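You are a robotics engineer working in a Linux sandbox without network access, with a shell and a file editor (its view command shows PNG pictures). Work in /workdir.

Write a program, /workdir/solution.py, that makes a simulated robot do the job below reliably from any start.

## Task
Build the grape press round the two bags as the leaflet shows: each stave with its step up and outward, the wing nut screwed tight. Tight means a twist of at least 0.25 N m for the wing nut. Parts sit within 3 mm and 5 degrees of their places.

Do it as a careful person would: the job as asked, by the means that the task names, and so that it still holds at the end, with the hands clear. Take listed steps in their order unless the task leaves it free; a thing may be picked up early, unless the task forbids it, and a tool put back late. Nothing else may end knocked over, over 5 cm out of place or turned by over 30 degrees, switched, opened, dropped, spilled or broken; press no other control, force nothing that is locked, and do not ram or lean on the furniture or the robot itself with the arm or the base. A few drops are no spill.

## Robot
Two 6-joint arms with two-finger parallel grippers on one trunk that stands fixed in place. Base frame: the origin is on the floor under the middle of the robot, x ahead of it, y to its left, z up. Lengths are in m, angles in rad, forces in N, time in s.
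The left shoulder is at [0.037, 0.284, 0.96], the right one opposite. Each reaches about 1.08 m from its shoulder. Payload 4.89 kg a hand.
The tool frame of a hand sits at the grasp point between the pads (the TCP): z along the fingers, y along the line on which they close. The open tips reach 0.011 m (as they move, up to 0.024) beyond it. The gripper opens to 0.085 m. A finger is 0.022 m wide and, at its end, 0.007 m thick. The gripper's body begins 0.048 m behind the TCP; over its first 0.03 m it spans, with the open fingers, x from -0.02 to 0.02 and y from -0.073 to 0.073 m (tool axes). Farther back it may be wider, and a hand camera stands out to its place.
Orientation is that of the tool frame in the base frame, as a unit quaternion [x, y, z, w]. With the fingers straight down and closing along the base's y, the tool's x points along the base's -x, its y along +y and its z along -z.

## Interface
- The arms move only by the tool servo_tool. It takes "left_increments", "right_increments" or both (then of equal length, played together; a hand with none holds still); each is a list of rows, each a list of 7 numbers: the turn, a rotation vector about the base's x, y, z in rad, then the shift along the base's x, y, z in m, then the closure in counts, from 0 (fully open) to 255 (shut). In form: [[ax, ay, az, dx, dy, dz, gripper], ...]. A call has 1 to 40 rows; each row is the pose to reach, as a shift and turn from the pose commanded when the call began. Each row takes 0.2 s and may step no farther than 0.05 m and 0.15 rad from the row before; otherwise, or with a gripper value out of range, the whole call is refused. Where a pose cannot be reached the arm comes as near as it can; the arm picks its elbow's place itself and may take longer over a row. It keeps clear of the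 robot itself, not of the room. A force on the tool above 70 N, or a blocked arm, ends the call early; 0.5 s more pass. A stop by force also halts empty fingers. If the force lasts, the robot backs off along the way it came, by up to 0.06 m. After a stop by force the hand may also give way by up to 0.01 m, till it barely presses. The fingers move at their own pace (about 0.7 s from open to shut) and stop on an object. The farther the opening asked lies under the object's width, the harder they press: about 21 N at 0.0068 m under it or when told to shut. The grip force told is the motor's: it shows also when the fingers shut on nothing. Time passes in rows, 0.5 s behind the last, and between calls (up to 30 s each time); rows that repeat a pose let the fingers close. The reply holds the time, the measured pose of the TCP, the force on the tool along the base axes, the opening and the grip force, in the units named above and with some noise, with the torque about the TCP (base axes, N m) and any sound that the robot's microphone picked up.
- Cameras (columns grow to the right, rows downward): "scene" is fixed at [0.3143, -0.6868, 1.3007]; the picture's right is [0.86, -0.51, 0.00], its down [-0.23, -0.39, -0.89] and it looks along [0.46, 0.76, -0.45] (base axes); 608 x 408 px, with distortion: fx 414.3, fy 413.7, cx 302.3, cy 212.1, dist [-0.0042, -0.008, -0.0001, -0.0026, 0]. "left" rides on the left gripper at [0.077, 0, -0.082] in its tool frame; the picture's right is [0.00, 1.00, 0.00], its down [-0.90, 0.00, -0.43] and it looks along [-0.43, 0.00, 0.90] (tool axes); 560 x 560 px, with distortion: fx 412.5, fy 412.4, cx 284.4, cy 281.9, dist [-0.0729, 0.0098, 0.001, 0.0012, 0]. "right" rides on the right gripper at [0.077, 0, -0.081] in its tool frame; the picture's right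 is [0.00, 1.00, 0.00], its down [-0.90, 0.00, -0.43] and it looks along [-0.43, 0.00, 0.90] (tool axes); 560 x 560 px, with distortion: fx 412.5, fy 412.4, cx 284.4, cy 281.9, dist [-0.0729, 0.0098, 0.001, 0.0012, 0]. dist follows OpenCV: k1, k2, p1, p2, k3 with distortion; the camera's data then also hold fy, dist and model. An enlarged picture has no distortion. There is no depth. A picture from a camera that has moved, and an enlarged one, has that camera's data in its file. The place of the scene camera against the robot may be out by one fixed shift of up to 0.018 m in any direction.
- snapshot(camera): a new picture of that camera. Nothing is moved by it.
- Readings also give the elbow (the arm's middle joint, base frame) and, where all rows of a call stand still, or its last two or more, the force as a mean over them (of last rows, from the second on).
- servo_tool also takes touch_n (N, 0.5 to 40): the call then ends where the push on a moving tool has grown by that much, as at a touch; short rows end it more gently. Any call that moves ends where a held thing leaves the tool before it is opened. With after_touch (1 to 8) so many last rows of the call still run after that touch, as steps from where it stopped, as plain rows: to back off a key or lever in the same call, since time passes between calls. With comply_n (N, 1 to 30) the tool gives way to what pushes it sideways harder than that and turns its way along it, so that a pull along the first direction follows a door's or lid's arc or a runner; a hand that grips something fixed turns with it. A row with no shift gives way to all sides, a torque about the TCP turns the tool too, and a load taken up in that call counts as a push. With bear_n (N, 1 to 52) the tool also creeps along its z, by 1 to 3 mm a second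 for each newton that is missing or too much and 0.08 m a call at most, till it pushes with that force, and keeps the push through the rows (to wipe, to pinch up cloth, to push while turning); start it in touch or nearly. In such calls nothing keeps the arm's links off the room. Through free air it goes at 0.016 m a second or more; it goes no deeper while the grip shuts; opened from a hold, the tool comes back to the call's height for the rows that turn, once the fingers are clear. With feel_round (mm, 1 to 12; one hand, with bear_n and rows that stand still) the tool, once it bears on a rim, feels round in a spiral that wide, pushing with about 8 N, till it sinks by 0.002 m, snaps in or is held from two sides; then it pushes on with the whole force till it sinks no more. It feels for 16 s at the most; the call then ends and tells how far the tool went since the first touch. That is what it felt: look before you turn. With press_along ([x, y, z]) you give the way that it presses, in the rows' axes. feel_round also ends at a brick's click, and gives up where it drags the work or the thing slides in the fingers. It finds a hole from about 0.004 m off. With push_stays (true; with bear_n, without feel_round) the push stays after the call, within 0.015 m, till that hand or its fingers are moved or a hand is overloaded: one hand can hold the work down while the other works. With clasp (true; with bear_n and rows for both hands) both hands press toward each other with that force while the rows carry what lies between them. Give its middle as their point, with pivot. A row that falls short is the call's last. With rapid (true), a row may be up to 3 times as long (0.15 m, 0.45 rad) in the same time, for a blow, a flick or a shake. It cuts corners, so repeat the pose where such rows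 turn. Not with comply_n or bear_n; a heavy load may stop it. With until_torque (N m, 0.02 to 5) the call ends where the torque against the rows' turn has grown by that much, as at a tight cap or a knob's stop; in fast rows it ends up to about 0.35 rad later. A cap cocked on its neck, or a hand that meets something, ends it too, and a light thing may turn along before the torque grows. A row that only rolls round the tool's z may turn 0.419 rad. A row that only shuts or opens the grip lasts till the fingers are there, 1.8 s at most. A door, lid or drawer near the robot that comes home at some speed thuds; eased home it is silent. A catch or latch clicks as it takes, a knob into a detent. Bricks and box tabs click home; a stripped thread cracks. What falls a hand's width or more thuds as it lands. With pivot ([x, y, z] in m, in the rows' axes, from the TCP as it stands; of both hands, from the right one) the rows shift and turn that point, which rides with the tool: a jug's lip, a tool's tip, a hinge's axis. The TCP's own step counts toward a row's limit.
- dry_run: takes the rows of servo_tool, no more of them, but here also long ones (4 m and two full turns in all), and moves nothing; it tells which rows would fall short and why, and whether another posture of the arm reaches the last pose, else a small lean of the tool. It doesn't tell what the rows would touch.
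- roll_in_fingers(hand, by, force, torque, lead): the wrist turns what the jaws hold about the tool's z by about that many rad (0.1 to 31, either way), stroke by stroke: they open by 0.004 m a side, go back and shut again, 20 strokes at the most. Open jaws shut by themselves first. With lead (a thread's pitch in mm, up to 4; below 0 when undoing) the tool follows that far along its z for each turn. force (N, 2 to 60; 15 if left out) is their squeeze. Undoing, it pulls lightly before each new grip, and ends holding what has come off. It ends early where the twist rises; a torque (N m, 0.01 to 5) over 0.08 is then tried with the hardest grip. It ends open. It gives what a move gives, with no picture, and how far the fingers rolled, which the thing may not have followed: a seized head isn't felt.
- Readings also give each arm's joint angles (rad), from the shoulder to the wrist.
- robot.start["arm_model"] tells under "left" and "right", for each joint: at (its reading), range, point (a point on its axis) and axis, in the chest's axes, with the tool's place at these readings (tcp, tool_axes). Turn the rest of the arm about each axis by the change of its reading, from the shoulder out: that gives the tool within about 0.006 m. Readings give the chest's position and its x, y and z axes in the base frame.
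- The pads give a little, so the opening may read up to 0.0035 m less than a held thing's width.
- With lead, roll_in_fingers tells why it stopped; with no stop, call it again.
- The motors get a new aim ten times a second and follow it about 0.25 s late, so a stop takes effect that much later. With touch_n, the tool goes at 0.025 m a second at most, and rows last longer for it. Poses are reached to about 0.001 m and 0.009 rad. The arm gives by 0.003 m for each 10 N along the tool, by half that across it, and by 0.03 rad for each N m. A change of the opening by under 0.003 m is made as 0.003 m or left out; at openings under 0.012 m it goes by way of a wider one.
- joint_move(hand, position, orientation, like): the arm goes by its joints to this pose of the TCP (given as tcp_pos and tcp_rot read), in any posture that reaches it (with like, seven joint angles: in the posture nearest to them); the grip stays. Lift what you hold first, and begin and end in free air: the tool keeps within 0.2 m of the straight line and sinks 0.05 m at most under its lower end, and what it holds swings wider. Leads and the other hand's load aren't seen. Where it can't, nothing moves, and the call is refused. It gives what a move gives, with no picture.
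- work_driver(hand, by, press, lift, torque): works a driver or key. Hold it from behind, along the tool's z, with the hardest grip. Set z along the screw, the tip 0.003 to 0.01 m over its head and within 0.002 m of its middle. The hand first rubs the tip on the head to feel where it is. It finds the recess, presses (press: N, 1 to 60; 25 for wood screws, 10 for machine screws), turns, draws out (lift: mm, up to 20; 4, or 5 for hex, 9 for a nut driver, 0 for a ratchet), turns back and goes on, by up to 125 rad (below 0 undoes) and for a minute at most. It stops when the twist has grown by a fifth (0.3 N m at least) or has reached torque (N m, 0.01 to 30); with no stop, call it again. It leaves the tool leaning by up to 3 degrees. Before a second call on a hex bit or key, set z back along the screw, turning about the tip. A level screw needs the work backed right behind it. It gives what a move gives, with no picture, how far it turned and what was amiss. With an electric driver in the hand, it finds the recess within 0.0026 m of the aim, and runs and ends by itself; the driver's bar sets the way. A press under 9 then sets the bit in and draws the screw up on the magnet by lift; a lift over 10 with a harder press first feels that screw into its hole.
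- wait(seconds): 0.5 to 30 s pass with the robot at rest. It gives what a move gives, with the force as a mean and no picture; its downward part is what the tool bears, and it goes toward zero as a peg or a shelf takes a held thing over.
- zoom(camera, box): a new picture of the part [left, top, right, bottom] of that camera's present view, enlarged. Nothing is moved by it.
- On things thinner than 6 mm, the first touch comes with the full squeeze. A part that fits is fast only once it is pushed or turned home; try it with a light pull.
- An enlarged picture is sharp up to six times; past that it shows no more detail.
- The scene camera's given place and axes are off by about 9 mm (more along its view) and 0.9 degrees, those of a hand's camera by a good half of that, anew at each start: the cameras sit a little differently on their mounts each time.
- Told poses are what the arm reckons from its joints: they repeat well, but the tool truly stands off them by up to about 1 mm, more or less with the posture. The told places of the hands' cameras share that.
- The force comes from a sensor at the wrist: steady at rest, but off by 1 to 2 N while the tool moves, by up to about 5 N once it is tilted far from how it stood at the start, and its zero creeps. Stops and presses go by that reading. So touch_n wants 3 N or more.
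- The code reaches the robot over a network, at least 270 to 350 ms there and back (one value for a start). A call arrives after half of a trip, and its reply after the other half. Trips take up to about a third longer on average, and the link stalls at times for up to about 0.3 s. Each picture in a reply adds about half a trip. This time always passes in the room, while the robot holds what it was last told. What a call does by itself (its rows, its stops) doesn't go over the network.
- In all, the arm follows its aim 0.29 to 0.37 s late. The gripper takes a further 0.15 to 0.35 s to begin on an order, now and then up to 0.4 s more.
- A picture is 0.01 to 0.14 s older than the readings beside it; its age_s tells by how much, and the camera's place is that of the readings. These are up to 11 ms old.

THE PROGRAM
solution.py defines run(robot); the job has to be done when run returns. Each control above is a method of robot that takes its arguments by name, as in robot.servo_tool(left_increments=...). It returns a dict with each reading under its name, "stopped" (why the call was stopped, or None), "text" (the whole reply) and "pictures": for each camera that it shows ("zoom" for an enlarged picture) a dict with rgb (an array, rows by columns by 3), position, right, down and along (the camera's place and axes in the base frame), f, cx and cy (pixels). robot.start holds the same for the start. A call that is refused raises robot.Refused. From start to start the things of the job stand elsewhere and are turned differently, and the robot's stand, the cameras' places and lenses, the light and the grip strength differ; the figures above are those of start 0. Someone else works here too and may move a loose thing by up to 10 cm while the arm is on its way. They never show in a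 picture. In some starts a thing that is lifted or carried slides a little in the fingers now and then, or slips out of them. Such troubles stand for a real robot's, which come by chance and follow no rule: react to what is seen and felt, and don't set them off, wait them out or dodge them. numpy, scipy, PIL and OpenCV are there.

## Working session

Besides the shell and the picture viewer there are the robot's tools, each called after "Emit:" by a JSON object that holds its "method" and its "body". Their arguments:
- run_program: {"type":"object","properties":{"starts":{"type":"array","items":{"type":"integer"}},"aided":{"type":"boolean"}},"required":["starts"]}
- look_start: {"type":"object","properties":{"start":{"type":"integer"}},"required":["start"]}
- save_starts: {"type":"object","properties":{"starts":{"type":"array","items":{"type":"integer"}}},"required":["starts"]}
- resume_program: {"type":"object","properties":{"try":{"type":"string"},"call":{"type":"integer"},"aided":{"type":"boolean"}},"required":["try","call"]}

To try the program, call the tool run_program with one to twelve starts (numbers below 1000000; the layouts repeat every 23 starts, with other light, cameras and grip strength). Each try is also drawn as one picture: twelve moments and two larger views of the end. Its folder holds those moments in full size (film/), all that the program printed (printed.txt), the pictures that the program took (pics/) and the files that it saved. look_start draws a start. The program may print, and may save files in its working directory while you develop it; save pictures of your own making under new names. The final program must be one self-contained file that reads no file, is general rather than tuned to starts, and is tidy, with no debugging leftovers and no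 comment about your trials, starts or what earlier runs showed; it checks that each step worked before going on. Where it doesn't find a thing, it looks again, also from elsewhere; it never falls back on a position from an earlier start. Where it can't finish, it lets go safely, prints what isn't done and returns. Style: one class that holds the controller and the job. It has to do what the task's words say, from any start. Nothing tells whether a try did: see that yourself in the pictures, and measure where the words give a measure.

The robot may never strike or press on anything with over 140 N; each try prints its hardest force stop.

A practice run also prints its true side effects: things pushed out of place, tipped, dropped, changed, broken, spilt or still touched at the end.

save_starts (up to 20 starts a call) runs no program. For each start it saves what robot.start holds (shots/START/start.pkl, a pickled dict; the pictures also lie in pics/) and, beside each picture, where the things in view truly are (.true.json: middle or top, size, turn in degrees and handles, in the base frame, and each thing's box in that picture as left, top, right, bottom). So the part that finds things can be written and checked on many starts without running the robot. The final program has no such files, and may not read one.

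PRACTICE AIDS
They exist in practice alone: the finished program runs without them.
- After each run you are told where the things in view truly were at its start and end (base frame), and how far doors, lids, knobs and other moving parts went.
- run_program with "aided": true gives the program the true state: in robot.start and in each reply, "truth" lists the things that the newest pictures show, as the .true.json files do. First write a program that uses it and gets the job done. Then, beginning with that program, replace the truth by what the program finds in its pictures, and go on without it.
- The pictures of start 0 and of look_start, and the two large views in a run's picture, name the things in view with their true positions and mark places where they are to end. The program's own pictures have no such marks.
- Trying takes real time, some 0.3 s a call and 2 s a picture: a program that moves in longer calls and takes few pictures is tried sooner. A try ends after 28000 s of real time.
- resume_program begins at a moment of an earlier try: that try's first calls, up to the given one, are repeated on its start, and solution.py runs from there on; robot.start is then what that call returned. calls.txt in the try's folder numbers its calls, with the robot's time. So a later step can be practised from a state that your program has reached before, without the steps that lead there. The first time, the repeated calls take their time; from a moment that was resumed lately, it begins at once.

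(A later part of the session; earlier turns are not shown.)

```bash
cd /workdir && cat src/30_pictures* src/40_finding*
```

```text
    # ------------------------------------------------------------------ pictures

    def look(self, hand):
        view = self.view_of(hand, self.robot.snapshot(camera=hand)["pictures"][hand])
        self.tool[hand] = view.tool
        return view

    def view_of(self, hand, picture):
        """A picture without its distortion, with the camera's told pose and the hand's outline in it."""
        focus = np.array([picture["f"], picture.get("fy", picture["f"])])
        middle = np.array([picture["cx"], picture["cy"]])
        K = np.array([[focus[0], 0, middle[0]], [0, focus[1], middle[1]], [0, 0, 1]])
        size = picture["rgb"].shape[1::-1]
        maps = cv2.initUndistortRectifyMap(K, np.array(picture.get("dist", [0] * 5), float), None, K, size, cv2.CV_32FC1)
        rgb = cv2.remap(picture["rgb"].astype(np.float32), *maps, cv2.INTER_CUBIC, borderMode=cv2.BORDER_REPLICATE)
        told = self.told_camera(picture)
        view = Record(hand=hand, rgb=cv2.GaussianBlur(rgb, (0, 0), 0.6), focus=focus, middle=middle, told=told,
                      tool=told @ inv(self.mount[hand]), colours=None)
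        fingers = [self.put(view.tool, piece) for piece in self.hand_shape(self.width[hand])[:8]]
        rim = 5 if hand in self.calibrated else 45
        view.hidden = cv2.dilate(self.render(view, fingers), np.ones((rim, rim), np.uint8)) > 0
        return view

    @staticmethod
    def told_camera(picture):
        T = np.eye(4)
        axes = np.array([picture["right"], picture["down"], picture["along"]]).T
        T[:3, :3], T[:3, 3] = Rotation.from_matrix(axes).as_matrix(), picture["position"]
        return T

    def camera(self, view):
        return view.told @ self.mount_error[view.hand]

    def project(self, view, points):
        camera = self.camera(view)
        local = (np.asarray(points) - camera[:3, 3]) @ camera[:3, :3]
        return local[..., :2] / np.maximum(local[..., 2:], 0.01) * view.focus + view.middle

    def render(self, view, pieces):
        mask = np.zeros(view.rgb.shape[:2], np.uint8)
        for piece in pieces:
            corners = np.clip(self.project(view, piece), -5000, 5000).astype(np.float32)
            cv2.fillConvexPoly(mask, np.round(cv2.convexHull(corners) * 16).astype(np.int32), 1, shift=4)
        return mask

    @staticmethod
    def sample(image, pixels, outside=0):
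        """The image's values at an array of pixel positions."""
        if not pixels.size:
            return np.zeros(pixels.shape[:-1] + image.shape[2:])
        at = pixels.astype(np.float32).reshape(len(pixels), -1, 2)
        values = cv2.remap(image, at, None, cv2.INTER_LINEAR, borderMode=cv2.BORDER_CONSTANT, borderValue=outside)
        return values.reshape(pixels.shape[:-1] + image.shape[2:])

    def in_sight(self, view, pixels):
        return self.sample(view.hidden.astype(np.float32), pixels, outside=1) < 0.01

    def table_grid(self, area, step, height):
        x, y = np.meshgrid(np.arange(area[0], area[1], step), np.arange(area[2], area[3], step), indexing="ij")
        return np.dstack([x, y, np.full_like(x, TABLE + height)])

    def balance(self, views):
        """Takes the table's colour in these views of one camera as that camera's grey."""
        grid = self.table_grid((0.66, 1.0, -0.5, 0.6), 0.01, 0).reshape(-1, 3)
        pixels = [self.project(view, grid) for view in views]
        colours = np.vstack([self.sample(v.rgb, p[self.in_sight(v, p)]) for v, p in zip(views, pixels)])
        self.grey[views[0].hand] = np.median(colours, axis=0).astype(np.float32)

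    def colours(self, view):
        """How much each pixel looks like each material, from 0 to 1."""
        if view.colours is None:
            balanced = cv2.GaussianBlur(view.rgb, (0, 0), 0.7) / self.grey[view.hand]
            hue, saturation, value = cv2.split(cv2.cvtColor(np.maximum(balanced, 1e-3), cv2.COLOR_RGB2HSV))
            hue = np.where(hue > 180, hue - 360, hue)

            def rise(x, low, high):
                return np.clip((x - low) / (high - low), 0, 1)

            strong = rise(saturation * value, 0.025, 0.05)
            view.colours = {
                "red": strong * rise(hue, -16, -8) * rise(hue, 15, 10) * rise(saturation, 0.2, 0.42),
                "purple": strong * rise(hue, -85, -70) * rise(hue, -10, -18) * rise(saturation, 0.07, 0.16),
                "black": rise(value, 0.68, 0.48) * rise(saturation * value, 0.11, 0.06),
                "wood": strong * rise(hue, 9, 15) * rise(hue, 58, 48) * rise(saturation, 0.1, 0.21)}
        return view.colours

    # ------------------------------------------------------------------ fitting shapes to pictures

    def uncovered(self, view, points, others):
        """Which points the camera sees past these convex pieces, each given by the planes of its faces."""
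        eye, clear = self.camera(view)[:3, 3], np.ones(len(points), bool)
        for planes in others:
            slope = (points - eye) @ planes[:, :3].T
            crossing = (0.0008 - planes[:, 3] - planes[:, :3] @ eye) / np.where(slope == 0, 1e-12, slope)
            clear &= np.where(slope < 0, crossing, 0).max(axis=1) >= np.where(slope < 0, 1, crossing).min(axis=1).clip(max=0.995)
        return clear

    def outline(self, view, pieces, T, others=()):
        """Points on a shape's outline in this view (in its own frame), and the outward normals there."""
        points, normals = [], []
        for piece in pieces:
            pixels = self.project(view, self.put(T, piece))
            a = cv2.convexHull(pixels.astype(np.float32), returnPoints=False)[:, 0]
            b = np.roll(a, -1)
            along = pixels[b] - pixels[a]
            length = norm(along, axis=1)
            ends = np.cumsum(length)
            marks = np.linspace(0, ends[-1], int(np.clip(ends[-1] / 3, 4, 400)), endpoint=False) + 0.5
            edge = np.minimum(np.searchsorted(ends, marks), len(a) - 1)
            left = ((ends[edge] - marks) / np.maximum(length[edge], 1e-6))[:, None]
            points.append(piece[a[edge]] * left + piece[b[edge]] * (1 - left))
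            normals.append(along[edge][:, ::-1] * (1, -1) / np.maximum(length[edge], 1e-6)[:, None])
        points, normals = np.vstack(points), np.vstack(normals)
        pixels = self.project(view, self.put(T, points))
        body = self.render(view, [self.put(T, piece) for piece in pieces]).astype(np.float32)
        keep = (self.sample(body, pixels + 2.5 * normals) < 0.3) & self.in_sight(view, pixels)
        keep[keep] = self.uncovered(view, self.put(T, points[keep]), others)
        return points[keep], normals[keep]

    def edges(self, view, pixels, normals, span, colour=None):
        """The likeliest edge along each normal: where it lies and how far it can be trusted, from 0 to 1."""
        steps = np.arange(-span - 2.5, span + 2.6, 0.5)
        line = pixels[:, None] + normals[:, None] * steps[:, None]
        profile = self.sample(view.rgb, line) / self.grey[view.hand]
        strength = norm(profile[:, 4:] - profile[:, :-4], axis=2)[:, 2:-2]
        score = np.sqrt(strength[:, 1:-1]) * np.exp(-0.5 * (steps[5:-5] / span) ** 2)
        score *= (strength[:, 1:-1] >= strength[:, 2:]) & (strength[:, 1:-1] > strength[:, :-2])
        score *= self.in_sight(view, line[:, 10:]) & self.in_sight(view, line[:, :-10])
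        fits = np.ones_like(score)
        if colour:
            likeness = self.sample(self.colours(view)[colour], line)
            fits = likeness[:, 1:-9] * (1 - 0.7 * likeness[:, 10:])
        rows, best = np.arange(len(pixels)), np.argmax(score * fits, axis=1)
        before, peak, after = (strength[rows, best + k] for k in range(3))
        offset = steps[5 + best] + 0.25 * np.clip((after - before) / (2 * peak - before - after + 1e-6), -1, 1)
        trust = np.clip(peak / 0.1 - 0.3, 0, 1) * np.sqrt(fits[rows, best]) * (score[rows, best] > 0)
        return pixels + normals * offset[:, None], trust

    def observe(self, view, kind, pieces, T, span, others=()):
        """Points on a shape's edges and their normals in the view; where the picture has them, how surely,
        and by how many pixels the real thing may depart from the shape."""
        def found(points, normals, colour, lumps=0.0):
            placed = self.put(T, points)
            slack = lumps * view.focus[0] / norm(placed - view.told[:3, 3], axis=1)
            reach = max(span, 2 * np.median(slack)) if len(slack) else span
            return points, normals, *self.edges(view, self.project(view, placed), normals, reach, colour), slack

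        seen = [found(*self.outline(view, pieces, T, others), COLOUR[kind], 0.001 * (kind == "bag"))]
        if kind == "bag" and T[2, 2] > 0.5:
            seen.append(found(*self.outline(view, self.shapes["tie"], T, others), "wood"))
        if kind == "board" and T[2, 2] > 0.5:
            seen.append(found(*self.outline(view, pieces[1:], T, others), None))
        if kind == "press" and span < 3:
            rims, tangents = self.socket_rims()
            clear = self.uncovered(view, self.put(T, rims), others)
            pixels = self.project(view, self.put(T, rims[clear]))
            along = self.project(view, self.put(T, (rims + 1e-3 * tangents)[clear])) - pixels
            seen.append(found(rims[clear], along[:, ::-1] * (1, -1) / norm(along, axis=1, keepdims=True), None))
        return (view, *map(np.concatenate, zip(*seen)))

    def fit(self, views, kind, T, spread, spans=(12, 6, 3, 2), others=(), pieces=None, frame=None):
        """Moves a shape until its outline lies on the pictures' edges.

        spread tells how far it may be off: shifts along the frame's axes, then turns about them (by default,
        the base's axes at its middle). Returns the pose and its support: the share of the outline that lies on
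        an edge, with more weight on the stretches that tell where the shape is.
        """
        pieces = self.shapes[kind] if pieces is None else pieces
        frame = self.pose(self.put(T, np.vstack(pieces).mean(axis=0))) if frame is None else frame
        others = [ConvexHull(piece).equations for piece in others]
        local, change, prior = inv(frame) @ T, np.zeros(6), np.diag(1 / np.square(spread))

        def moved(c):
            return frame @ self.pose(c[:3], turn=c[3:]) @ local

        def misses(c):
            return np.concatenate([((self.project(v, self.put(moved(c), p)) - q) * n).sum(axis=1)
                                   for v, p, n, q, *_ in seen])

        for span in spans:
            seen = [self.observe(view, kind, pieces, T, span, others) for view in views]
            trust, slack = (np.concatenate([item[k] for item in seen]) for k in (4, 5))
            if len(trust) < 15:
                return T, 0.0
            miss, step = misses(change), np.zeros(6)
            slopes = np.array([(misses(change + 1e-5 * axis) - miss) / 1e-5 for axis in np.eye(6)]).T
            for scale in (span, span / 2, span / 4, span / 4):
                weights = trust / (1 + ((miss + slopes @ step) / np.maximum(scale, slack)) ** 2)
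                weighted = slopes.T * weights / np.maximum(max(1.5, span / 2), 3 * slack) ** 2
                step = -np.linalg.solve(weighted @ slopes + prior, weighted @ miss + prior @ change)
            change += step
            T = moved(change)
        on_edge = (trust > 0.25) & (abs(misses(change)) < 1.5 + slack)
        telling = norm(slopes * spread, axis=1) / (1.5 + slack)
        return T, on_edge @ telling / telling.sum()
    # ------------------------------------------------------------------ finding things

    def footprints(self, views, colour, levels, step):
        """A map of where something of this colour may stand that reaches through both levels."""
        total, count = 0, 0
        for view in views:
            layers = [self.project(view, self.table_grid(AREA, step, level)) for level in levels]
            seen = self.in_sight(view, layers[0]) & self.in_sight(view, layers[1])
            total += seen * np.minimum(*(self.sample(self.colours(view)[colour], layer) for layer in layers))
            count += seen
        return (total / np.maximum(count, 1)).astype(np.float32)

    def detect(self, views, kind, step=0.002):
        """Poses at which a thing of this kind, standing on the table, matches a coloured patch; the best first."""
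        pieces = self.shapes[kind]
        corners = np.vstack(pieces)
        levels = (0.032, 0.046) if kind == "press" else corners[:, 2].max() * np.array([0.15, 0.6])
        middle = np.r_[(corners.min(axis=0) + corners.max(axis=0))[:2] / 2, 0]
        half = int(norm((corners - middle)[:, :2], axis=1).max() / step) + 7
        stamps = []
        for yaw in np.arange(0, 2 * np.pi, np.pi / 24):
            turned = self.pose(yaw=yaw) @ self.pose(-middle)
            fine = np.zeros((4 * half + 2,) * 2, np.uint8)
            for piece in pieces:
                cells = (self.put(turned, piece)[:, 1::-1] / step + half) * 2 + 0.5
                cv2.fillConvexPoly(fine, np.round(cv2.convexHull(cells.astype(np.float32)) * 16).astype(np.int32), 1, shift=4)
            inside = cv2.resize(fine.astype(np.float32), None, fx=0.5, fy=0.5, interpolation=cv2.INTER_AREA)
            band = abs(cv2.distanceTransform((inside < 0.5).astype(np.uint8), cv2.DIST_L2, 3) - 3.5) < 2
            stamps.append((turned, (inside / inside.sum() - 0.8 * band / band.sum()).astype(np.float32)))
        field = self.footprints(views, COLOUR[kind], levels, step)
        padded = np.pad(field, half)
        count, _, stats, _ = cv2.connectedComponentsWithStats(cv2.dilate((field > 0.35).astype(np.uint8), np.ones((5, 5))))
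        found = []
        for left, top, width, height, cells in stats[1:count]:
            if cells < 0.5 * inside.sum():
                continue
            patch = padded[top:top + height + 2 * half, left:left + width + 2 * half]
            scores = np.array([cv2.matchTemplate(patch, stamp, cv2.TM_CCORR) for _, stamp in stamps])
            for _ in range(3):
                k, i, j = np.unravel_index(np.argmax(scores), scores.shape)
                if scores[k, i, j] > 0.25:
                    at = (AREA[0] + (top + i) * step, AREA[2] + (left + j) * step, TABLE)
                    found.append((scores[k, i, j], self.pose(at) @ stamps[k][0]))
                scores[:, max(i - 15, 0):i + 16, max(j - 15, 0):j + 16] = 0
        return sorted(found, key=lambda item: -item[0])

    @staticmethod
    def socket_rims():
        """Points on the inner and outer top edges of the ring of sockets, and the edges' directions."""
        angles, along = np.repeat(np.arange(12) * np.pi / 6, 7), np.tile(np.linspace(-0.012, 0.012, 7), 12)
        out = np.c_[np.cos(angles), np.sin(angles), 0 * angles]
        tangents = np.cross((0, 0, 1), out)
        points = [out * radius + tangents * along[:, None] + (0, 0, RING_TOP) for radius in (0.0526, 0.0695)]
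        return np.vstack(points), np.vstack([tangents] * 2)

    def calibrate(self, hand, views, press):
        """Finds how the hand's camera really sits, and the press with it, from views with different turns."""
        spread = np.array([0.008] * 3 + [0.015] * 3 + [0.05, 0.05, 0.3])
        guess = np.zeros(9)

        def adopt(x):
            self.mount_error[hand] = self.pose(x[:3], turn=x[3:6])
            return press @ self.pose((x[6], x[7], 0), x[8])

        for span in (36, 20, 10, 5, 3, 2, 1.5, 1.5):
            T = adopt(guess)
            seen = [self.observe(view, "press", self.shapes["press"], T, span) for view in views]

            def misses(x):
                moved = adopt(x)
                return np.concatenate([((self.project(v, self.put(moved, p)) - q) * n).sum(axis=1) * trust
                                       for v, p, n, q, trust, _ in seen] + [0.5 * x / spread])

            solved = least_squares(misses, guess, loss="cauchy", f_scale=span / 4, x_scale=spread, max_nfev=12)
            guess = solved.x
        self.press[hand] = adopt(guess)
        trusted = np.concatenate([item[4] for item in seen]) > 0.25
        return np.mean(trusted & (abs(solved.fun[:-9]) < 1))

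    def facing(self, point, yaw, height, back=0.02):
        """A tool pose, its fingers at that height, from which the camera has the point well in view."""
        ahead = np.array([np.cos(yaw), np.sin(yaw), 0])
        return self.tool_pose(np.r_[point[:2], height] - back * ahead, yaw)

    def survey(self, shift=0.0):
        """Pictures of the whole table from above."""
        views = []
        self.withdraw()
        for left, right in ((0.52, -0.42), (0.20, -0.11)):
            self.travel({"left": self.tool_pose((0.73 + shift, left + shift, 1.13)),
                         "right": self.tool_pose((0.73 + shift, right + shift, 1.13))})
            views += [self.look(hand) for hand in HANDS]
        return views

    def turned_press(self, views, press):
        """The press's pose, turned about its axis till the spout and the feet fall on red, with none beside them."""
        marks = [(-r, y, 0.035, -0.5 if y else 1) for r in (0.104, 0.108, 0.112) for y in (-0.013, 0, 0.013)]
        marks += [(*self.put(self.pose(yaw=k * 2 * np.pi / 3), (0.118, y, 0.004)), 1)
                  for k in range(3) for y in (-0.007, 0.007)]
        marks, yaws, score = np.array(marks), np.radians(np.arange(-180, 180, 2)), 0
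        for view in views:
            seen, support = self.fit([view], "press", press, (0.02, 0.02, 1e-5, 1e-5, 1e-5, 1e-5), (20, 10, 5),
                                     pieces=self.shapes["press"][:1])
            points = np.array([self.put(seen @ self.pose(yaw=yaw), marks[:, :3]) for yaw in yaws])
            score += support * self.sample(self.colours(view)["red"], self.project(view, points)) @ marks[:, 3]
        spout_to_robot = 1 + 0.15 * np.cos(yaws + self.yaw_of(press))
        return press @ self.pose(yaw=yaws[np.argmax(score * spout_to_robot)])

    def find_press(self, views):
        """Finds the press, and calibrates both cameras on it."""
        found = self.detect(views, "press")
        if not found or found[0][0] < 0.5:
            return False
        press = self.turned_press(views, found[0][1])
        for hand, side in (("right", 1), ("left", -1)):
            own = [view for view in views if view.hand == hand
                   and norm(view.tool[:2, 3] - press[:2, 3]) < 0.45]
            for yaw, height in ((-1.2, 1.0), (0.35, 0.955), (1.95, 0.97)):
                self.go(hand, self.facing(press[:3, 3], side * yaw, height))
                own.append(self.look(hand))
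            if self.calibrate(hand, own, press) < 0.4:
                self.mount_error[hand] = np.eye(4)
                return False
            self.calibrated.add(hand)
            press = self.press[hand]
        return True

    def pieces(self, kind, T):
        return [self.put(T, piece) for piece in self.shapes[kind]]

    def middle(self, kind, T):
        corners = np.vstack(self.pieces(kind, T))
        return (corners.min(axis=0) + corners.max(axis=0)) / 2

    def surroundings(self, hand, spot, but=None, radius=0.15, with_press=True):
        """The convex pieces that come near a spot: of the press, and of all things but one."""
        pieces = self.pieces("press", self.press[hand]) if with_press else []
        for thing in self.things:
            if thing is not but:
                pieces += self.pieces(thing.kind, thing.pose)
        return [piece for piece in pieces
                if norm(np.clip(spot[:2], piece[:, :2].min(axis=0), piece[:, :2].max(axis=0)) - spot[:2]) < radius]

    def slots(self, rack):
        return [rack.pose @ self.pose((0, (k - 2.5) * STAVE_PITCH, RACK_FLOOR), np.pi / 2) for k in range(6)]

    def steepest(self, views, spot, count=3):
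        """The views that show a spot best: those that have it in sight, the most nearly above it first."""
        def slant(view):
            sight = view.told[:3, 3] - spot
            return norm(sight[:2]) / sight[2]

        showing = [view for view in views if self.in_sight(view, self.project(view, [spot]))[0]]
        return sorted(showing, key=slant)[:count] or views[:1]

    def best_fit(self, views, kind, T, turns, but=None, spread=0.008, spans=(14, 10, 6, 3, 2), pieces=None):
        """The best fit of a thing that stands on the table, begun from each of these turns about its middle."""
        spot = self.middle(kind, T)
        views = self.steepest(views, spot)
        others = self.surroundings(views[0].hand, spot, but, 0.12)
        spread = (spread, spread, 1e-5, 1e-5, 1e-5, {"block": 1e-5, "stave": 0.05}.get(kind, 0.3))
        fits = [self.fit(views, kind, self.pose(spot, turn) @ self.pose(-spot) @ T, spread, spans, others, pieces)
                for turn in turns]
        return max(fits, key=lambda item: item[1])

    def find_staves(self, views, rack):
        """Lists the staves that stand in a rack, with the side that their steps are on."""
        def wooden(slot):
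            points = self.put(slot, self.box((-1, 1), (-8, 8), (75, 98)))
            return np.mean([self.sample(self.colours(view)["wood"], self.project(view, points))
                            for view in self.steepest(views, points.mean(axis=0))]) > 0.6

        post = self.box((-5, 5), (-12.5, 12.5), (0, 95))
        posts = [self.put(inv(rack.pose) @ slot, post) for slot in self.slots(rack) if wooden(slot)]
        rack.pose, _ = self.best_fit(views, "rack", rack.pose, (0,), rack, pieces=self.shapes["rack"] + posts)
        staves = [Record(kind="stave", pose=slot, placed=False) for slot in self.slots(rack) if wooden(slot)]
        self.things += staves
        for stave in staves:
            stave.pose, stave.support = self.best_fit(views, "stave", stave.pose, (0, np.pi), stave, 0.001, (4, 2, 2))
        for stave in sorted(staves, key=lambda stave: stave.support):
            if stave.support < SURE or self.missing("stave") < 0:
                self.forget(stave)

    def find_parts(self, views):
        """Adds to the list those of the missing things that stand on the table as they should."""
        for kind in COUNT:
            for score, T in self.detect(views, kind) if kind != "stave" and self.missing(kind) else ():
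                if score < 0.5 or not self.missing(kind):
                    break
                spot = self.middle(kind, T)
                if self.room(spot[None] * (1, 1, 0), self.walls(self.surroundings("left", spot))) < 0.005:
                    continue
                turns = {"bag": np.arange(10) * np.pi / 5, "nut": (0, np.pi / 2)}.get(kind, (0,))
                T, support = self.best_fit(views, kind, T, turns)
                if support > (0.45 if kind == "rack" else SURE):
                    self.things.append(Record(kind=kind, pose=T, placed=False))
                    if kind == "rack":
                        self.find_staves(views, self.things[-1])

    def review(self, views):
        """Strikes from the list the loose things that are no longer where they were; with a rack, its staves."""
        for thing in [thing for thing in self.things if not thing.placed]:
            T, support = self.best_fit(views, thing.kind, thing.pose, (0,), thing, 0.003, (8, 4, 2))
            if support < 0.5 or not self.near(T, thing.pose, 0.004, 0.1):
                self.forget(thing)
                for stave in self.every("stave") if thing.kind == "rack" else ():
                    if any(norm((stave.pose - slot)[:3, 3]) < 0.006 for slot in self.slots(thing)):
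                        self.forget(stave)

    def every(self, kind):
        return [thing for thing in self.things if thing.kind == kind]

    def missing(self, kind):
        return COUNT[kind] - len(self.every(kind))

    def forget(self, thing):
        self.things = [other for other in self.things if other is not thing]
```

```bash
cd /workdir && cat src/45_strays*; cat dev/hooks.py dev/t_fall.py dev/mk.sh
```

```text
    # ------------------------------------------------------------------ finding what has fallen

    def evidence(self, view, kind):
        """Three maps of a view: where it has a kind's colour that no known thing accounts for, where it has
        another colour, and how high the known things there are. The floor and the leaflet count for nothing."""
        likeness = self.colours(view)[COLOUR[kind]]
        alike, tops = np.zeros(likeness.shape, np.uint8), np.zeros(likeness.shape)
        for other, T in [("press", self.press[view.hand])] + [(thing.kind, thing.pose) for thing in self.things]:
            for piece in self.pieces(other, T):
                mask = self.render(view, [piece])
                tops = np.maximum(tops, mask * piece[:, 2].max())
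                alike |= mask * (COLOUR[other] == COLOUR[kind])
        camera, pixels = self.camera(view), np.dstack(np.indices(tops.shape)[::-1])
        rays = np.dstack([(pixels - view.middle) / view.focus, np.ones(tops.shape)]) @ camera[:3, :3].T
        ahead = camera[0, 3] + rays[..., 0] * (camera[2, 3] - TABLE) / np.maximum(-rays[..., 2], 1e-3)
        counts = (ahead > TABLE_EDGE) & (ahead < LEAFLET) & ~view.hidden
        new = likeness * (1 - cv2.dilate(alike, np.ones((5, 5), np.uint8)))
        return np.dstack([new * counts, (1 - likeness) * ~view.hidden, tops]).astype(np.float32)

    def skin(self, kind, count):
        """Points spread evenly over a part's faces, and the normals there."""
        faces = np.vstack([piece[ConvexHull(piece).simplices] for piece in self.shapes[kind]])
        normals = np.cross(faces[:, 1] - faces[:, 0], faces[:, 2] - faces[:, 0])
        areas = norm(normals, axis=1)
        picks = self.random.choice(len(faces), count, p=areas / areas.sum())
        shares = self.random.dirichlet(np.ones(3), count)
        return (shares[..., None] * faces[picks]).sum(axis=1), normals[picks] / areas[picks, None]

    def guesses(self, views, kind, area, step):
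        """Poses, however tilted, at which a part would cover unexplained patches of its colour; the best first."""
        middle = self.middle(kind, np.eye(4))
        skin, normals = self.skin(kind, 200)
        maps = [self.evidence(view, kind) for view in views]

        def gain(view, image, points):
            new, other, tops = np.moveaxis(self.sample(image, self.project(view, points)), -1, 0)
            return new - other * (points[..., 2] > tops)

        def score(turns, spots):
            points = (skin - middle) @ turns.as_matrix().transpose(0, 2, 1) + spots[:, None]
            foot = points[..., 2].min(axis=1) - TABLE
            total = -np.where(foot < 0, -100 * foot, foot)
            for view, image in zip(views, maps):
                sight = turns.inv().apply(view.told[:3, 3] - spots)
                facing = abs(sight @ normals.T) / norm(sight, axis=1, keepdims=True)
                total += 2 * (facing * gain(view, image, points)).mean(axis=1)
            return total

        cells = np.vstack([self.table_grid(area, step, height) for height in np.arange(0.005, 0.13, 1.5 * step)])
        weights = sum(gain(view, image, cells) for view, image in zip(views, maps)).clip(0).ravel().astype(float) ** 3 + 1e-9
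        spots = self.random.choice(cells.reshape(-1, 3), 3000, p=weights / weights.sum())
        turns = Rotation.from_quat(self.random.normal(size=(len(spots), 4)))
        scores = score(turns, spots)
        for count, size in ((600, 1), (300, 0.6), (150, 0.35), (80, 0.2), (40, 0.1)):
            best = np.argsort(-scores)[:count]
            turns, spots, scores = turns[best], spots[best], scores[best]
            for _ in range(30):
                jolt = self.random.normal(size=(count, 6)) * size * (self.random.random((count, 6)) < 0.5)
                tried = Rotation.from_rotvec(0.4 * jolt[:, 3:]) * turns, spots + 0.01 * jolt[:, :3]
                gained = score(*tried)
                better = (gained > scores)[:, None]
                turns = Rotation.from_quat(np.where(better, tried[0].as_quat(), turns.as_quat()))
                spots, scores = np.where(better, tried[1], spots), np.maximum(gained, scores)
        return [self.pose(spots[k], turn=turns[k].as_rotvec()) @ self.pose(-middle)
                for k in np.argsort(-scores) if scores[k] > 0.15]

    def settled(self, kind, T):
        """The pose, made exact where the part evidently lies with a face on the table."""
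        corners = np.vstack(self.pieces(kind, T))
        hull, middle = ConvexHull(corners), self.middle(kind, T)
        sides = np.diff(corners[hull.simplices], axis=1)
        areas = norm(np.cross(sides[:, 0], sides[:, 1]), axis=1) * (hull.equations[:, 2] < -0.995)
        if corners[:, 2].min() > TABLE + 0.003 or not areas.any():
            return T
        normal = hull.equations[np.argmax(areas), :3]
        T = self.pose(middle, turn=np.cross(normal, (0, 0, -1))) @ self.pose(-middle) @ T
        return self.above(T, TABLE - np.vstack(self.pieces(kind, T))[:, 2].min())

    def stray_pose(self, views, kind, spot):
        """The pose of a stray part that these views show near a spot, and its support."""
        others = self.surroundings(views[0].hand, spot, radius=0.2)
        middle = self.pose(self.middle(kind, np.eye(4)))

        def best_of(starts):
            fits = [self.fit(views, kind, T, (0.005,) * 3 + (0.15,) * 3, (10, 6, 3, 2, 2), others) for T in starts]
            return max(fits, key=lambda fit: fit[1])

        def turned(T, count):
            return [T @ middle @ self.pose(turn=(flip, 0, 0)) @ self.pose(yaw=k * 2 * np.pi / count) @ inv(middle)
                    for flip in (0, np.pi) for k in range(count)]

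        starts = []
        for T in self.guesses(views, kind, (spot[0] - 0.08, spot[0] + 0.08, spot[1] - 0.08, spot[1] + 0.08), 0.004):
            if not any(self.near(T @ middle, other @ middle, 0.008, 0.35) for other in starts):
                starts.append(T)
        if not starts:
            return None, 0.0
        T, _ = best_of(starts[:5])
        T, _ = best_of(turned(T, 8))
        T, support = best_of(turned(T, 2))
        return self.settled(kind, T), support

    def close_views(self, spot):
        """Views of a spot from above and from four sides."""
        hand = min(HANDS, key=lambda hand: norm(spot - self.shoulder[hand]))
        heading, views = self.posture(hand, self.tool_pose(spot))[2], []
        self.opening[hand] = OPEN
        for yaw, back in ((-2.2, 0.08), (-0.8, 0.1), (0, -0.03), (0.8, 0.1), (2.2, 0.08)):
            self.go(hand, self.facing(spot, heading + yaw, TRAVEL + 0.02, back))
            views.append(self.look(hand))
        return views

    def hunt(self, views, kind, spot=None):
        """Looks closely for the missing parts of a kind: at a given spot, then wherever the views hint at one."""
        spots, tried = [] if spot is None else [spot], []
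        while self.missing(kind) and len(tried) < 3:
            spots = spots or [self.middle(kind, T) for T in self.guesses(views, kind, AREA, 0.008)]
            spots = [spot for spot in spots if all(norm((spot - other)[:2]) > 0.04 for other in tried)]
            if not spots:
                break
            T, support = self.stray_pose(self.close_views(spots[0]), kind, spots[0])
            if support > SURE:
                self.things.append(Record(kind=kind, pose=T, placed=False))
            else:
                tried.append(spots[0])
            spots = []

    def look_round(self, lost=None, views=None):
        """Brings the list of things up to date, looking from other places too while one is missing."""
        self.forget(lost)
        for shift in SHIFTS:
            views = views or self.survey(shift)
            self.review(views)
            self.find_parts(views)
            for kind in [kind for kind in COUNT if kind != "rack"]:
                self.hunt(views, kind, self.middle(kind, lost.pose) if lost and lost.kind == kind else None)
            if not any(map(self.missing, COUNT)):
                break
            views = None


import pickle, time, re
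np.set_printoptions(precision=1, suppress=True, linewidth=190)
LOG = open('log.txt', 'w', buffering=1)
def log(*a): print(*a, file=LOG)
def six(T): return 'd%s r%s' % (np.round(T[:3, 3] * 1000, 1), np.round(np.degrees(GrapePress.turn_of(T)), 1))
class Spy:
    def __init__(s, robot): s.r, s.start, s.Refused, s.n = robot, robot.start, robot.Refused, 0
    def __getattr__(s, name):
        def call(**k):
            s.n += 1
            s.last = getattr(s.r, name)(**k); return s.last
        return call
class Dev(GrapePress):
    shots = 0
    def __init__(self, robot, d=None):
        if d is None: GrapePress.__init__(self, Spy(robot)); return
        self.robot, self.shapes, self.tool, self.width, self.clouds = Spy(robot), self.part_shapes(), {}, {}, {}
        self.random = np.random.default_rng(0); self.restore(d); self.shoulder = d['shoulder']; self.note(robot.wait(seconds=0.5))
    def state(self): return dict(err=self.mount_error, press=self.press, grey=self.grey, things=self.things, held=self.held, opening=self.opening, calibrated=self.calibrated, mount=self.mount, shoulder=self.shoulder)
    def restore(self, d):
        self.mount_error, self.press, self.grey, self.things, self.held, self.opening, self.calibrated, self.mount = (d[k] for k in 'err press grey things held opening calibrated mount'.split())
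    def view_of(self, hand, picture):
        v = GrapePress.view_of(self, hand, picture)
        v.n = self.robot.n if self.robot.n else -1 - Dev.shots; Dev.shots += 1
        pickle.dump(dict(hand=hand, pic=picture, truth=getattr(self.robot, '__dict__').get('last', {}).get('truth'), width=self.width[hand], **self.state()), open('v%03d.pkl' % v.n, 'wb'))
        return v
    def play(self, ways, **o):
        last = {h: [g for g in w if not np.isscalar(g)][-1:] for h, w in ways.items()}
        out = GrapePress.play(self, ways, **o); r = self.reading
        for h, g in last.items():
            log('  #%d %.1fs' % (self.robot.n, r['time_s']), h[0], o or '', 'z%.1f' % (self.tool[h][2, 3] * 1000 - 740),
                'miss %s %s' % (np.round((self.tool[h] - g[0])[:3, 3] * 1000, 1), np.round(np.degrees(self.turn_of(self.tool[h] @ inv(g[0]))), 1)) if g else '',
                'F', np.round(r[h + '_wrist_force'], 1), 'T', np.round(np.array(r[h + '_wrist_torque']) * 100), 'w%.1f' % (r[h + '_width'] * 1000), out or '',
                *[l for l in r['text'].split('\n') if re.search('sound|hear|thud|click|crack|short', l)])
        return out
    def take(self, p):
        pickle.dump(self.state(), open('s%03d.pkl' % self.robot.n, 'wb'))
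        G = p.part.pose @ p.hold.approach
        log('TAKE #%d' % self.robot.n, p.part.kind, np.round(p.part.pose[:2, 3] * 1000), p.hand, 'cost %.1f' % p.cost, 'bite', np.round(p.hold.bite[:3, 3] * 1000), 'lean %.0f slant %.0f' % (np.degrees(np.arccos(min(1, -G[2, 2]))), np.degrees(np.arcsin(G[2, 1]))), 'to', six(p.place))
        before = p.part.pose; ok = GrapePress.take(self, p)
        log('  took', ok, 'moved', six(inv(before) @ p.part.pose), 'support %.2f' % self.sup)
        return ok
    def best_fit(self, *a, **k):
        T, self.sup = GrapePress.best_fit(self, *a, **k); return T, self.sup
    def sight_held(self, hand, view):
        h = self.held[hand]; B = h.seat @ h.hold.bite; old = h.seat; s = GrapePress.sight_held(self, hand, view)
        F = self.pose(B[:3, 3])
        log('  held v%d' % view.n, six(inv(F) @ h.seat @ inv(old) @ F), 'origin', np.round((h.seat - old)[:3, 3] * 1000, 1), 'support %.2f' % s); return s
    def sight_press(self, hand, view):
        T = GrapePress.sight_press(self, hand, view); log('  press v%d' % view.n, six(inv(self.press[hand]) @ T)); return T
    def fit(self, *a, **k):
        self.last_fit = GrapePress.fit(self, *a, **k); return self.last_fit
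    def seated(self, views, part):
        ok = GrapePress.seated(self, views, part); T, s = self.last_fit; M = self.pose(self.middle(part.kind, np.eye(4)))
        log('  seated %.2f' % s, six(inv(part.pose @ M) @ T @ M), ok)
        if not ok: log('NOTE not seated v%d' % views[0].n)
        return ok
    def regrip(self, hand, nut):
        GrapePress.regrip(self, hand, nut); log('  nut %.2f' % self.last_fit[1], six(inv(self.press[hand]) @ nut.pose), 'roll %.2f' % self.posture(hand, self.tool[hand])[1])
    def tighten(self, hand):
        pickle.dump(self.state(), open('s%03d.pkl' % self.robot.n, 'wb'))
        ok = GrapePress.tighten(self, hand); log('TIGHT', ok, getattr(self, 'twists', '')); return ok
    def twist(self, hand):
        t = GrapePress.twist(self, hand); self.twists = (getattr(self, 'twists', []) + [t])[-6:]; return t
    def find_parts(self, views):
        before = ''.join(str(len(self.every(k))) for k in COUNT)
        GrapePress.find_parts(self, views); log('FOUND #%d' % self.robot.n, {k: len(self.every(k)) for k in COUNT}, 'kept', before)
    def stray_pose(self, views, kind, spot):
        T, s = GrapePress.stray_pose(self, views, kind, spot)
        log('NOTE stray', kind, [v.n for v in views], '%.2f' % s, *(() if T is None else (np.round(self.middle(kind, T) * 1000 - (0, 0, 740)), np.round(T[2, :3] * 100)))); return T, s

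class Dropper(Dev):
    drop = False; wanted = False
    def take(self, p):
        ok = Dev.take(self, p)
        if ok and p.final and self.wanted: self.wanted, self.drop = False, True
        return ok
    def play(self, ways, **o):
        h = next(iter(ways))
        if self.drop and o.get('rapid') and self.held[h] and ways[h]:
            self.drop = False; r = int(self.rng.choice([3, 4, 4, 5, 5, 6, 7, 8])); way = ways[h]
            Dev.play(self, {h: way[:r] + [self.width[h] + 0.006] + way[r:r + 1]}, **o); Dev.play(self, {h: [0.0]}); log('NOTE let fall r%d' % r)
            return 'fell'
        return Dev.play(self, ways, **o)
    def go(self, hand, goal):
        return Dev.go(self, hand, goal) and not (self.held[hand] and not self.holding(hand))
def run(robot):
    g = Dropper(robot); g.rng = np.random.default_rng(int(robot.start['left_tcp_pos'][2] * 1e4)); g.prepare()
    staves = g.rng.choice(12, 2, replace=False); ok = True
    for kind, places in g.steps():
        for k in range(len(places)):
            g.wanted = k in staves if kind == 'stave' else g.rng.random() < 0.6
            if not g.install(kind, places[k:]):
                log('NOTE FAILED', kind, k); print('failed', kind, k); ok = False; g.wanted = False
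                COUNT[kind] = min(COUNT[kind], len(g.every(kind)))
    for h in filter(g.held.get, HANDS):
        if ok: g.tighten(h)
        else: g.release(h)
    g.withdraw(); g.robot.snapshot(camera='scene')
TRIES = 6
#!/bin/bash
# mk.sh [tail.py ...] : builds solution.py from the sources, with the practice hooks if a tail is named
cd /workdir
if [ -n "$1" ]; then cat src/[0-8]*.py dev/hooks.py > solution.py; for f in "$@"; do cat dev/$f >> solution.py; done; else cat src/[0-9]*.py > solution.py; fi
python3 -m py_compile solution.py && wc -l solution.py
```

```bash
cd /workdir && ls dev runs | head -200; cat dev/lib.py dev/rs2.py dev/sm.py dev/dr.py dev/f.sh; nproc
```

```text
dev:
ba.py
bagba.py
base.py
col.py
col2.py
det.py
det2.py
dims.py
dims2.py
dr.py
ed.py
embed.py
f.sh
fitpress.py
fl.py
fp2.py
geo.py
h0.py
hb.py
hooks.py
hs.py
hv.py
inhand.py
lf.py
lib.py
ly.py
m2.py
meas.py
mk.sh
mk2.py
mock.py
mockdrop.py
mont.py
off1.py
pl.py
pl2.py
q.py
rect.py
rs.py
rs2.py
rs3.py
sh.py
sheet.py
sheet_left.png
sheet_right.png
sheet_scene.png
show.py
sm.py
st.py
state.py
sup.py
t_data.py
t_drop.py
t_exp.py
t_fall.py
t_job.py
t_survey.py
tieba.py
tight.py
top.py
tp.py
v.png

runs:
002_start1
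003_start2
004_start2
005_start2
006_start2
007_start14
007_start2
007_start5
007_start8
008_start0
008_start1
008_start10
008_start11
008_start13
008_start16
008_start18
008_start19
008_start3
008_start4
008_start6
008_start7
009_start1
009_start2
010_start11
010_start2
010_start3
010_start4
011_start4
012_start0
012_start1
012_start10
012_start14
012_start19
012_start2
012_start3
012_start4
012_start5
012_start6
012_start7
012_start8
013_start0
013_start1
013_start10
013_start12
013_start14
013_start2
013_start3
013_start4
013_start5
013_start6
013_start8
013_start9
014_start0
014_start1
014_start11
014_start14
014_start19
014_start2
014_start3
014_start4
014_start5
014_start6
014_start7
014_start8
015_start23
015_start24
015_start25
015_start27
015_start29
015_start31
015_start32
015_start33
015_start35
015_start37
015_start38
015_start40
import glob,pickle,numpy as np,cv2,sys,os
def source(): return ''.join(open(f).read() for f in sorted(glob.glob('/workdir/src/[0-9]*.py')))
ns={}; exec(compile(source(),'sol','exec'),ns); globals().update(ns)
np.set_printoptions(precision=4,suppress=True,linewidth=170)
def load(f): return pickle.load(open(f,'rb'))
def bare(start):
    g=GrapePress.__new__(GrapePress); g.shapes=g.part_shapes(); g.mount={}; g.mount_error={h:np.eye(4) for h in HANDS}; g.calibrated=set(); g.grey={}; g.width={h:0.085 for h in HANDS}
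    for h in HANDS:
        T=g.pose(start[h+'_tcp_pos'],turn=Rotation.from_quat(start[h+'_tcp_rot']).as_rotvec()); g.mount[h]=inv(T)@g.told_camera(start['pictures'][h])
        g.balance([g.view_of(h,start['pictures'][h])])
    return g
def draw(g,v,items,scale=1,im=None):
    im=cv2.resize(np.clip(v.rgb,0,255).astype(np.uint8)[...,::-1],None,fx=scale,fy=scale,interpolation=cv2.INTER_CUBIC) if im is None else im
    for kind,T in items:
        P,n=g.outline(v,g.shapes[kind] if isinstance(kind,str) else kind,T)
        for u in g.project(v,g.put(T,P)): cv2.circle(im,tuple(np.round(((u+0.5)*scale-0.5)*16).astype(int)),10,(0,255,0),-1,cv2.LINE_AA,4)
    return im
import json
def truth(s):
    th={}
    for c in ('scene','left','right'):
        for t in json.load(open(f'/workdir/shots/{s}/pics/000_{c}.true.json'))['things']: th[(t['name'],tuple(t['centre']))]=t
    out=[]
    for t in th.values():
        k=t['name'].split()[-1]; off={'bag':0.0295,'board':0.0312}.get(k,0)
        T=GrapePress.pose((*t['centre'][:2],t['foot_top_z'][0]),np.radians(t['yaw']+(-90 if k=='stave' else 90)))@GrapePress.pose((-off,0,0)); out.append((k,T))
    return out
class FakeRobot:
    def __init__(s,start): s.start=start
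def surveyed(s):
    d=(glob.glob(f'/workdir/runs/00[78]_start{s}'))[0]
    g=GrapePress(FakeRobot(load(f'/workdir/shots/{s}/start.pkl')))
    g.mount_error,g.press,g.grey=load(d+'/cal.pkl'); g.calibrated=set(HANDS)
    if s==14:
        for h in HANDS: g.press[h]=g.press[h]@g.pose(yaw=2*np.pi/3)
    return g,[g.view_of(x['hand'],x['pic']) for x in map(load,sorted(glob.glob(d+'/v*.pkl')))]
SURVEYED=[0,1,2,3,4,5,6,7,8,10,11,13,14,18,19]
def revive(f):
    d=load(f); g=GrapePress.__new__(GrapePress); g.shapes=g.part_shapes(); g.clouds={}; g.random=np.random.default_rng(0)
    g.mount_error,g.press,g.grey,g.things,g.held,g.opening,g.calibrated,g.mount=(d[k] for k in 'err press grey things held opening calibrated mount'.split())
    g.shoulder=d.get('shoulder') or {'left':np.array([0.037,0.284,0.96]),'right':np.array([0.037,-0.284,0.96])}
    g.width={h:d.get('width',0.085) for h in HANDS}; g.tool={}
    if 'pic' not in d: return g,None
    v=g.view_of(d['hand'],d['pic']); g.tool[d['hand']]=v.tool
    return g,v
def six(T): return 'd%s r%s' % (np.round(T[:3, 3] * 1000, 1), np.round(np.degrees(GrapePress.turn_of(T)), 1))
from lib import *
import re,time,collections
def case(d,n):
    l=[l for l in open(d+'/log.txt') if l.startswith('NOTE stray stave [%d'%n)][0]
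    m=re.match(r'NOTE stray stave \[(.*?)\] ([\d.]+) \[(.*?)\] \[(.*?)\]',l)
    vs=[int(x) for x in m[1].split(',')]; mid=np.array([float(x) for x in m[3].split()])/1000+(0,0,0.74)
    later=[f for f in sorted(glob.glob(d+'/[sv][0-9]*.pkl'),key=lambda f:int(f[-7:-4])) if int(f[-7:-4])>=vs[-1] and not f.endswith('v%03d.pkl'%vs[-1])]
    g,_=revive(later[0]); part=min(g.every('stave'),key=lambda t:norm(g.middle('stave',t.pose)-mid))
    g.things=[t for t in g.things if not (t.placed and t.kind!='bag')]
    return g,part
if __name__=='__main__':
  for s,n in ((2,277),(4,263),(7,242)):
    g,part=case(f'/workdir/runs/014_start{s}',n)
    print(s,np.round(part.pose[:3,:3],2).tolist(),[np.round(g.put(part.pose,(0,0,z))*1000-(0,0,740)) for z in (0,0.108)])
    holds=g.holds(part,True); near=g.walls(g.surroundings("left",part.pose[:3,3],radius=0.28)); beside=g.walls(g.surroundings("left",g.middle(part.kind,part.pose),part,0.08))
    ok=collections.Counter(); free=collections.Counter()
    for h in holds:
        c=g.taking(part,h,near,beside)[0]; key=(round(h.bite[2,3]*1000),round(h.width*1000))
        free[key]+=c<np.inf; ok[key]+= c<np.inf and any(np.isfinite(g.strain(hand,part.pose@h.approach)) for hand in HANDS)
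    print(len(holds),dict(free),dict(ok))
# sm.py RUN [all]: one line for each take that was out of the ordinary
import sys,glob,re,numpy as np
def nums(t): return np.array([float(x) for x in re.findall(r'-?\d+\.?\d*',t)])
for d in sorted(glob.glob(f'/workdir/runs/{sys.argv[1]}_start*'),key=lambda d:int(d.split('start')[1])):
    print('==',d.split('/')[-1])
    for blk in open(d+'/log.txt').read().split('TAKE ')[1:]:
        head=blk.split('\n')[0]; kind=head.split()[1]; out=[]; odd=False
        for l in blk.split('\n')[1:]:
            w=l.split()
            if not w: continue
            m=re.search(r'd\[(.*?)\] r\[(.*?)\]',l); D,R=(nums(m.group(1)),nums(m.group(2))) if m else (None,None)
            short=lambda:'d(%s) r(%s)'%(' '.join('%.0f'%x for x in D),' '.join('%.0f'%x for x in R))
            if w[0]=='took':
                if w[1]!='True' or float(w[-1])<0.6: odd=True; out.append('took %s %s %s'%(w[1],short(),w[-1]))
            elif w[0]=='held':
                s=float(w[-1]); b=abs(D).max()>1.8 or abs(R).max()>1.8 or s<0.6
                odd|=b or any(o.startswith('held') for o in out); out.append('held%s %s'%(w[1][1:],(short()+' ')*bool(b)+w[-1]))
            elif w[0]=='seated':
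                s=float(w[1]); b=abs(D).max()>1.8 or abs(R).max()>2.5 or s<0.6; odd|=b; out.append('seated %s'%((short()+' ')*bool(b)+w[1]))
            elif w[0]=='FOUND': odd=True; out.append('FOUND%s %s'%(w[1],''.join(re.findall(r': (\d+)',l))))
            elif w[0] in('TIGHT','NOTE'): odd=True; out.append(l.strip()[:70] if w[0]=='NOTE' else ' '.join(w[:3]))
            elif w[0][0]=='#':
                if 'left the tool' in l: odd=True; out.append('DROP'+w[0])
                elif re.search('thud|crack|click',l): odd=True; out.append(w[0]+re.search('thud|crack|click',l).group(0))
                elif 'stopped' in l and 'as was asked' not in l and 'amount asked' not in l: odd=True; out.append(w[0]+l[l.index('stopped'):][:60])
                elif 'as was asked' in l and 'miss' in l:
                    z=nums(re.search(r'miss \[(.*?)\]',l).group(1))[2]
                    if z>4.5: odd=True; out.append('touch%s+%.0f'%(w[0],z))
        if odd or kind in sys.argv[2:]:
            h=re.sub(' +',' ',head); print(' ',re.sub(r' to d.*','',h).replace('. ',' ').replace('.]',']').replace('cost ','c').replace('lean ','L').replace('slant ','S').replace('bite ',''),'|',', '.join(out))
import glob,re,sys
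for d in sorted(glob.glob(f'/workdir/runs/{sys.argv[1]}_start*/log.txt'),key=lambda p:int(re.search(r'start(\d+)',p)[1])):
    out=[];cur=None;kind=None;takes=0;seen=set()
    for l in open(d):
        m=re.match(r'TAKE #(\d+) (\w+).*cost ([\d.]+)',l)
        if m:
            kind,n=m[2],m[1]
            if cur is not None: cur.append(f'T{kind[:2]}#{n}c{float(m[3]):.0f}')
        if 'let fall' in l or 'held thing left' in l:
            if cur is None: cur=[];out.append(cur);seen=set()
            cur.append(('DROP' if 'left the' in l else 'fall')+f' {kind}#{n}')
        if cur is None: continue
        m=re.match(r'NOTE stray (\w+) \[(\d+).*?\] ([\d.]+) ?(?:\[(.*?)\] \[(.*?)\])?',l)
        if m:
            if float(m[3])>0.6:
                t=f'{m[1][:2]} v{m[2]} {m[3]} ({" ".join(x.rstrip(".") for x in m[4].split())}) up({" ".join(x.rstrip(".") for x in m[5].split())})'
                key=(m[1],tuple(round(float(x)/30) for x in m[5].split()))
                if key not in seen: cur.append(t)
                seen.add(key)
            elif cur[-1]!='?': cur.append('?')
        if 'took False' in l: cur.append('x')
        if re.match(r'  seated.*False',l): cur.append('unseated')
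        if re.match(r'  seated.*True',l) or l.startswith('TIGHT'): cur.append('OK'); cur=None
        elif 'FAILED' in l: cur.append('FAILED'); cur=None
    print('==',d.split('/')[-2])
    for c in out:
        if len(sys.argv)>2 and not any(k in c[0] for k in sys.argv[2:]): continue
        print('  ',' '.join(c)[:330])
f () 
{ 
    sed -e 's/stopped in row \([0-9]*\).*as was asked.*/TOUCH r\1/' -e "s/{'touch_n': \([0-9]*\)}/t\1/" -e "s/{'rapid': True}/R/" "$@" | cut -c1-190
}
2
```

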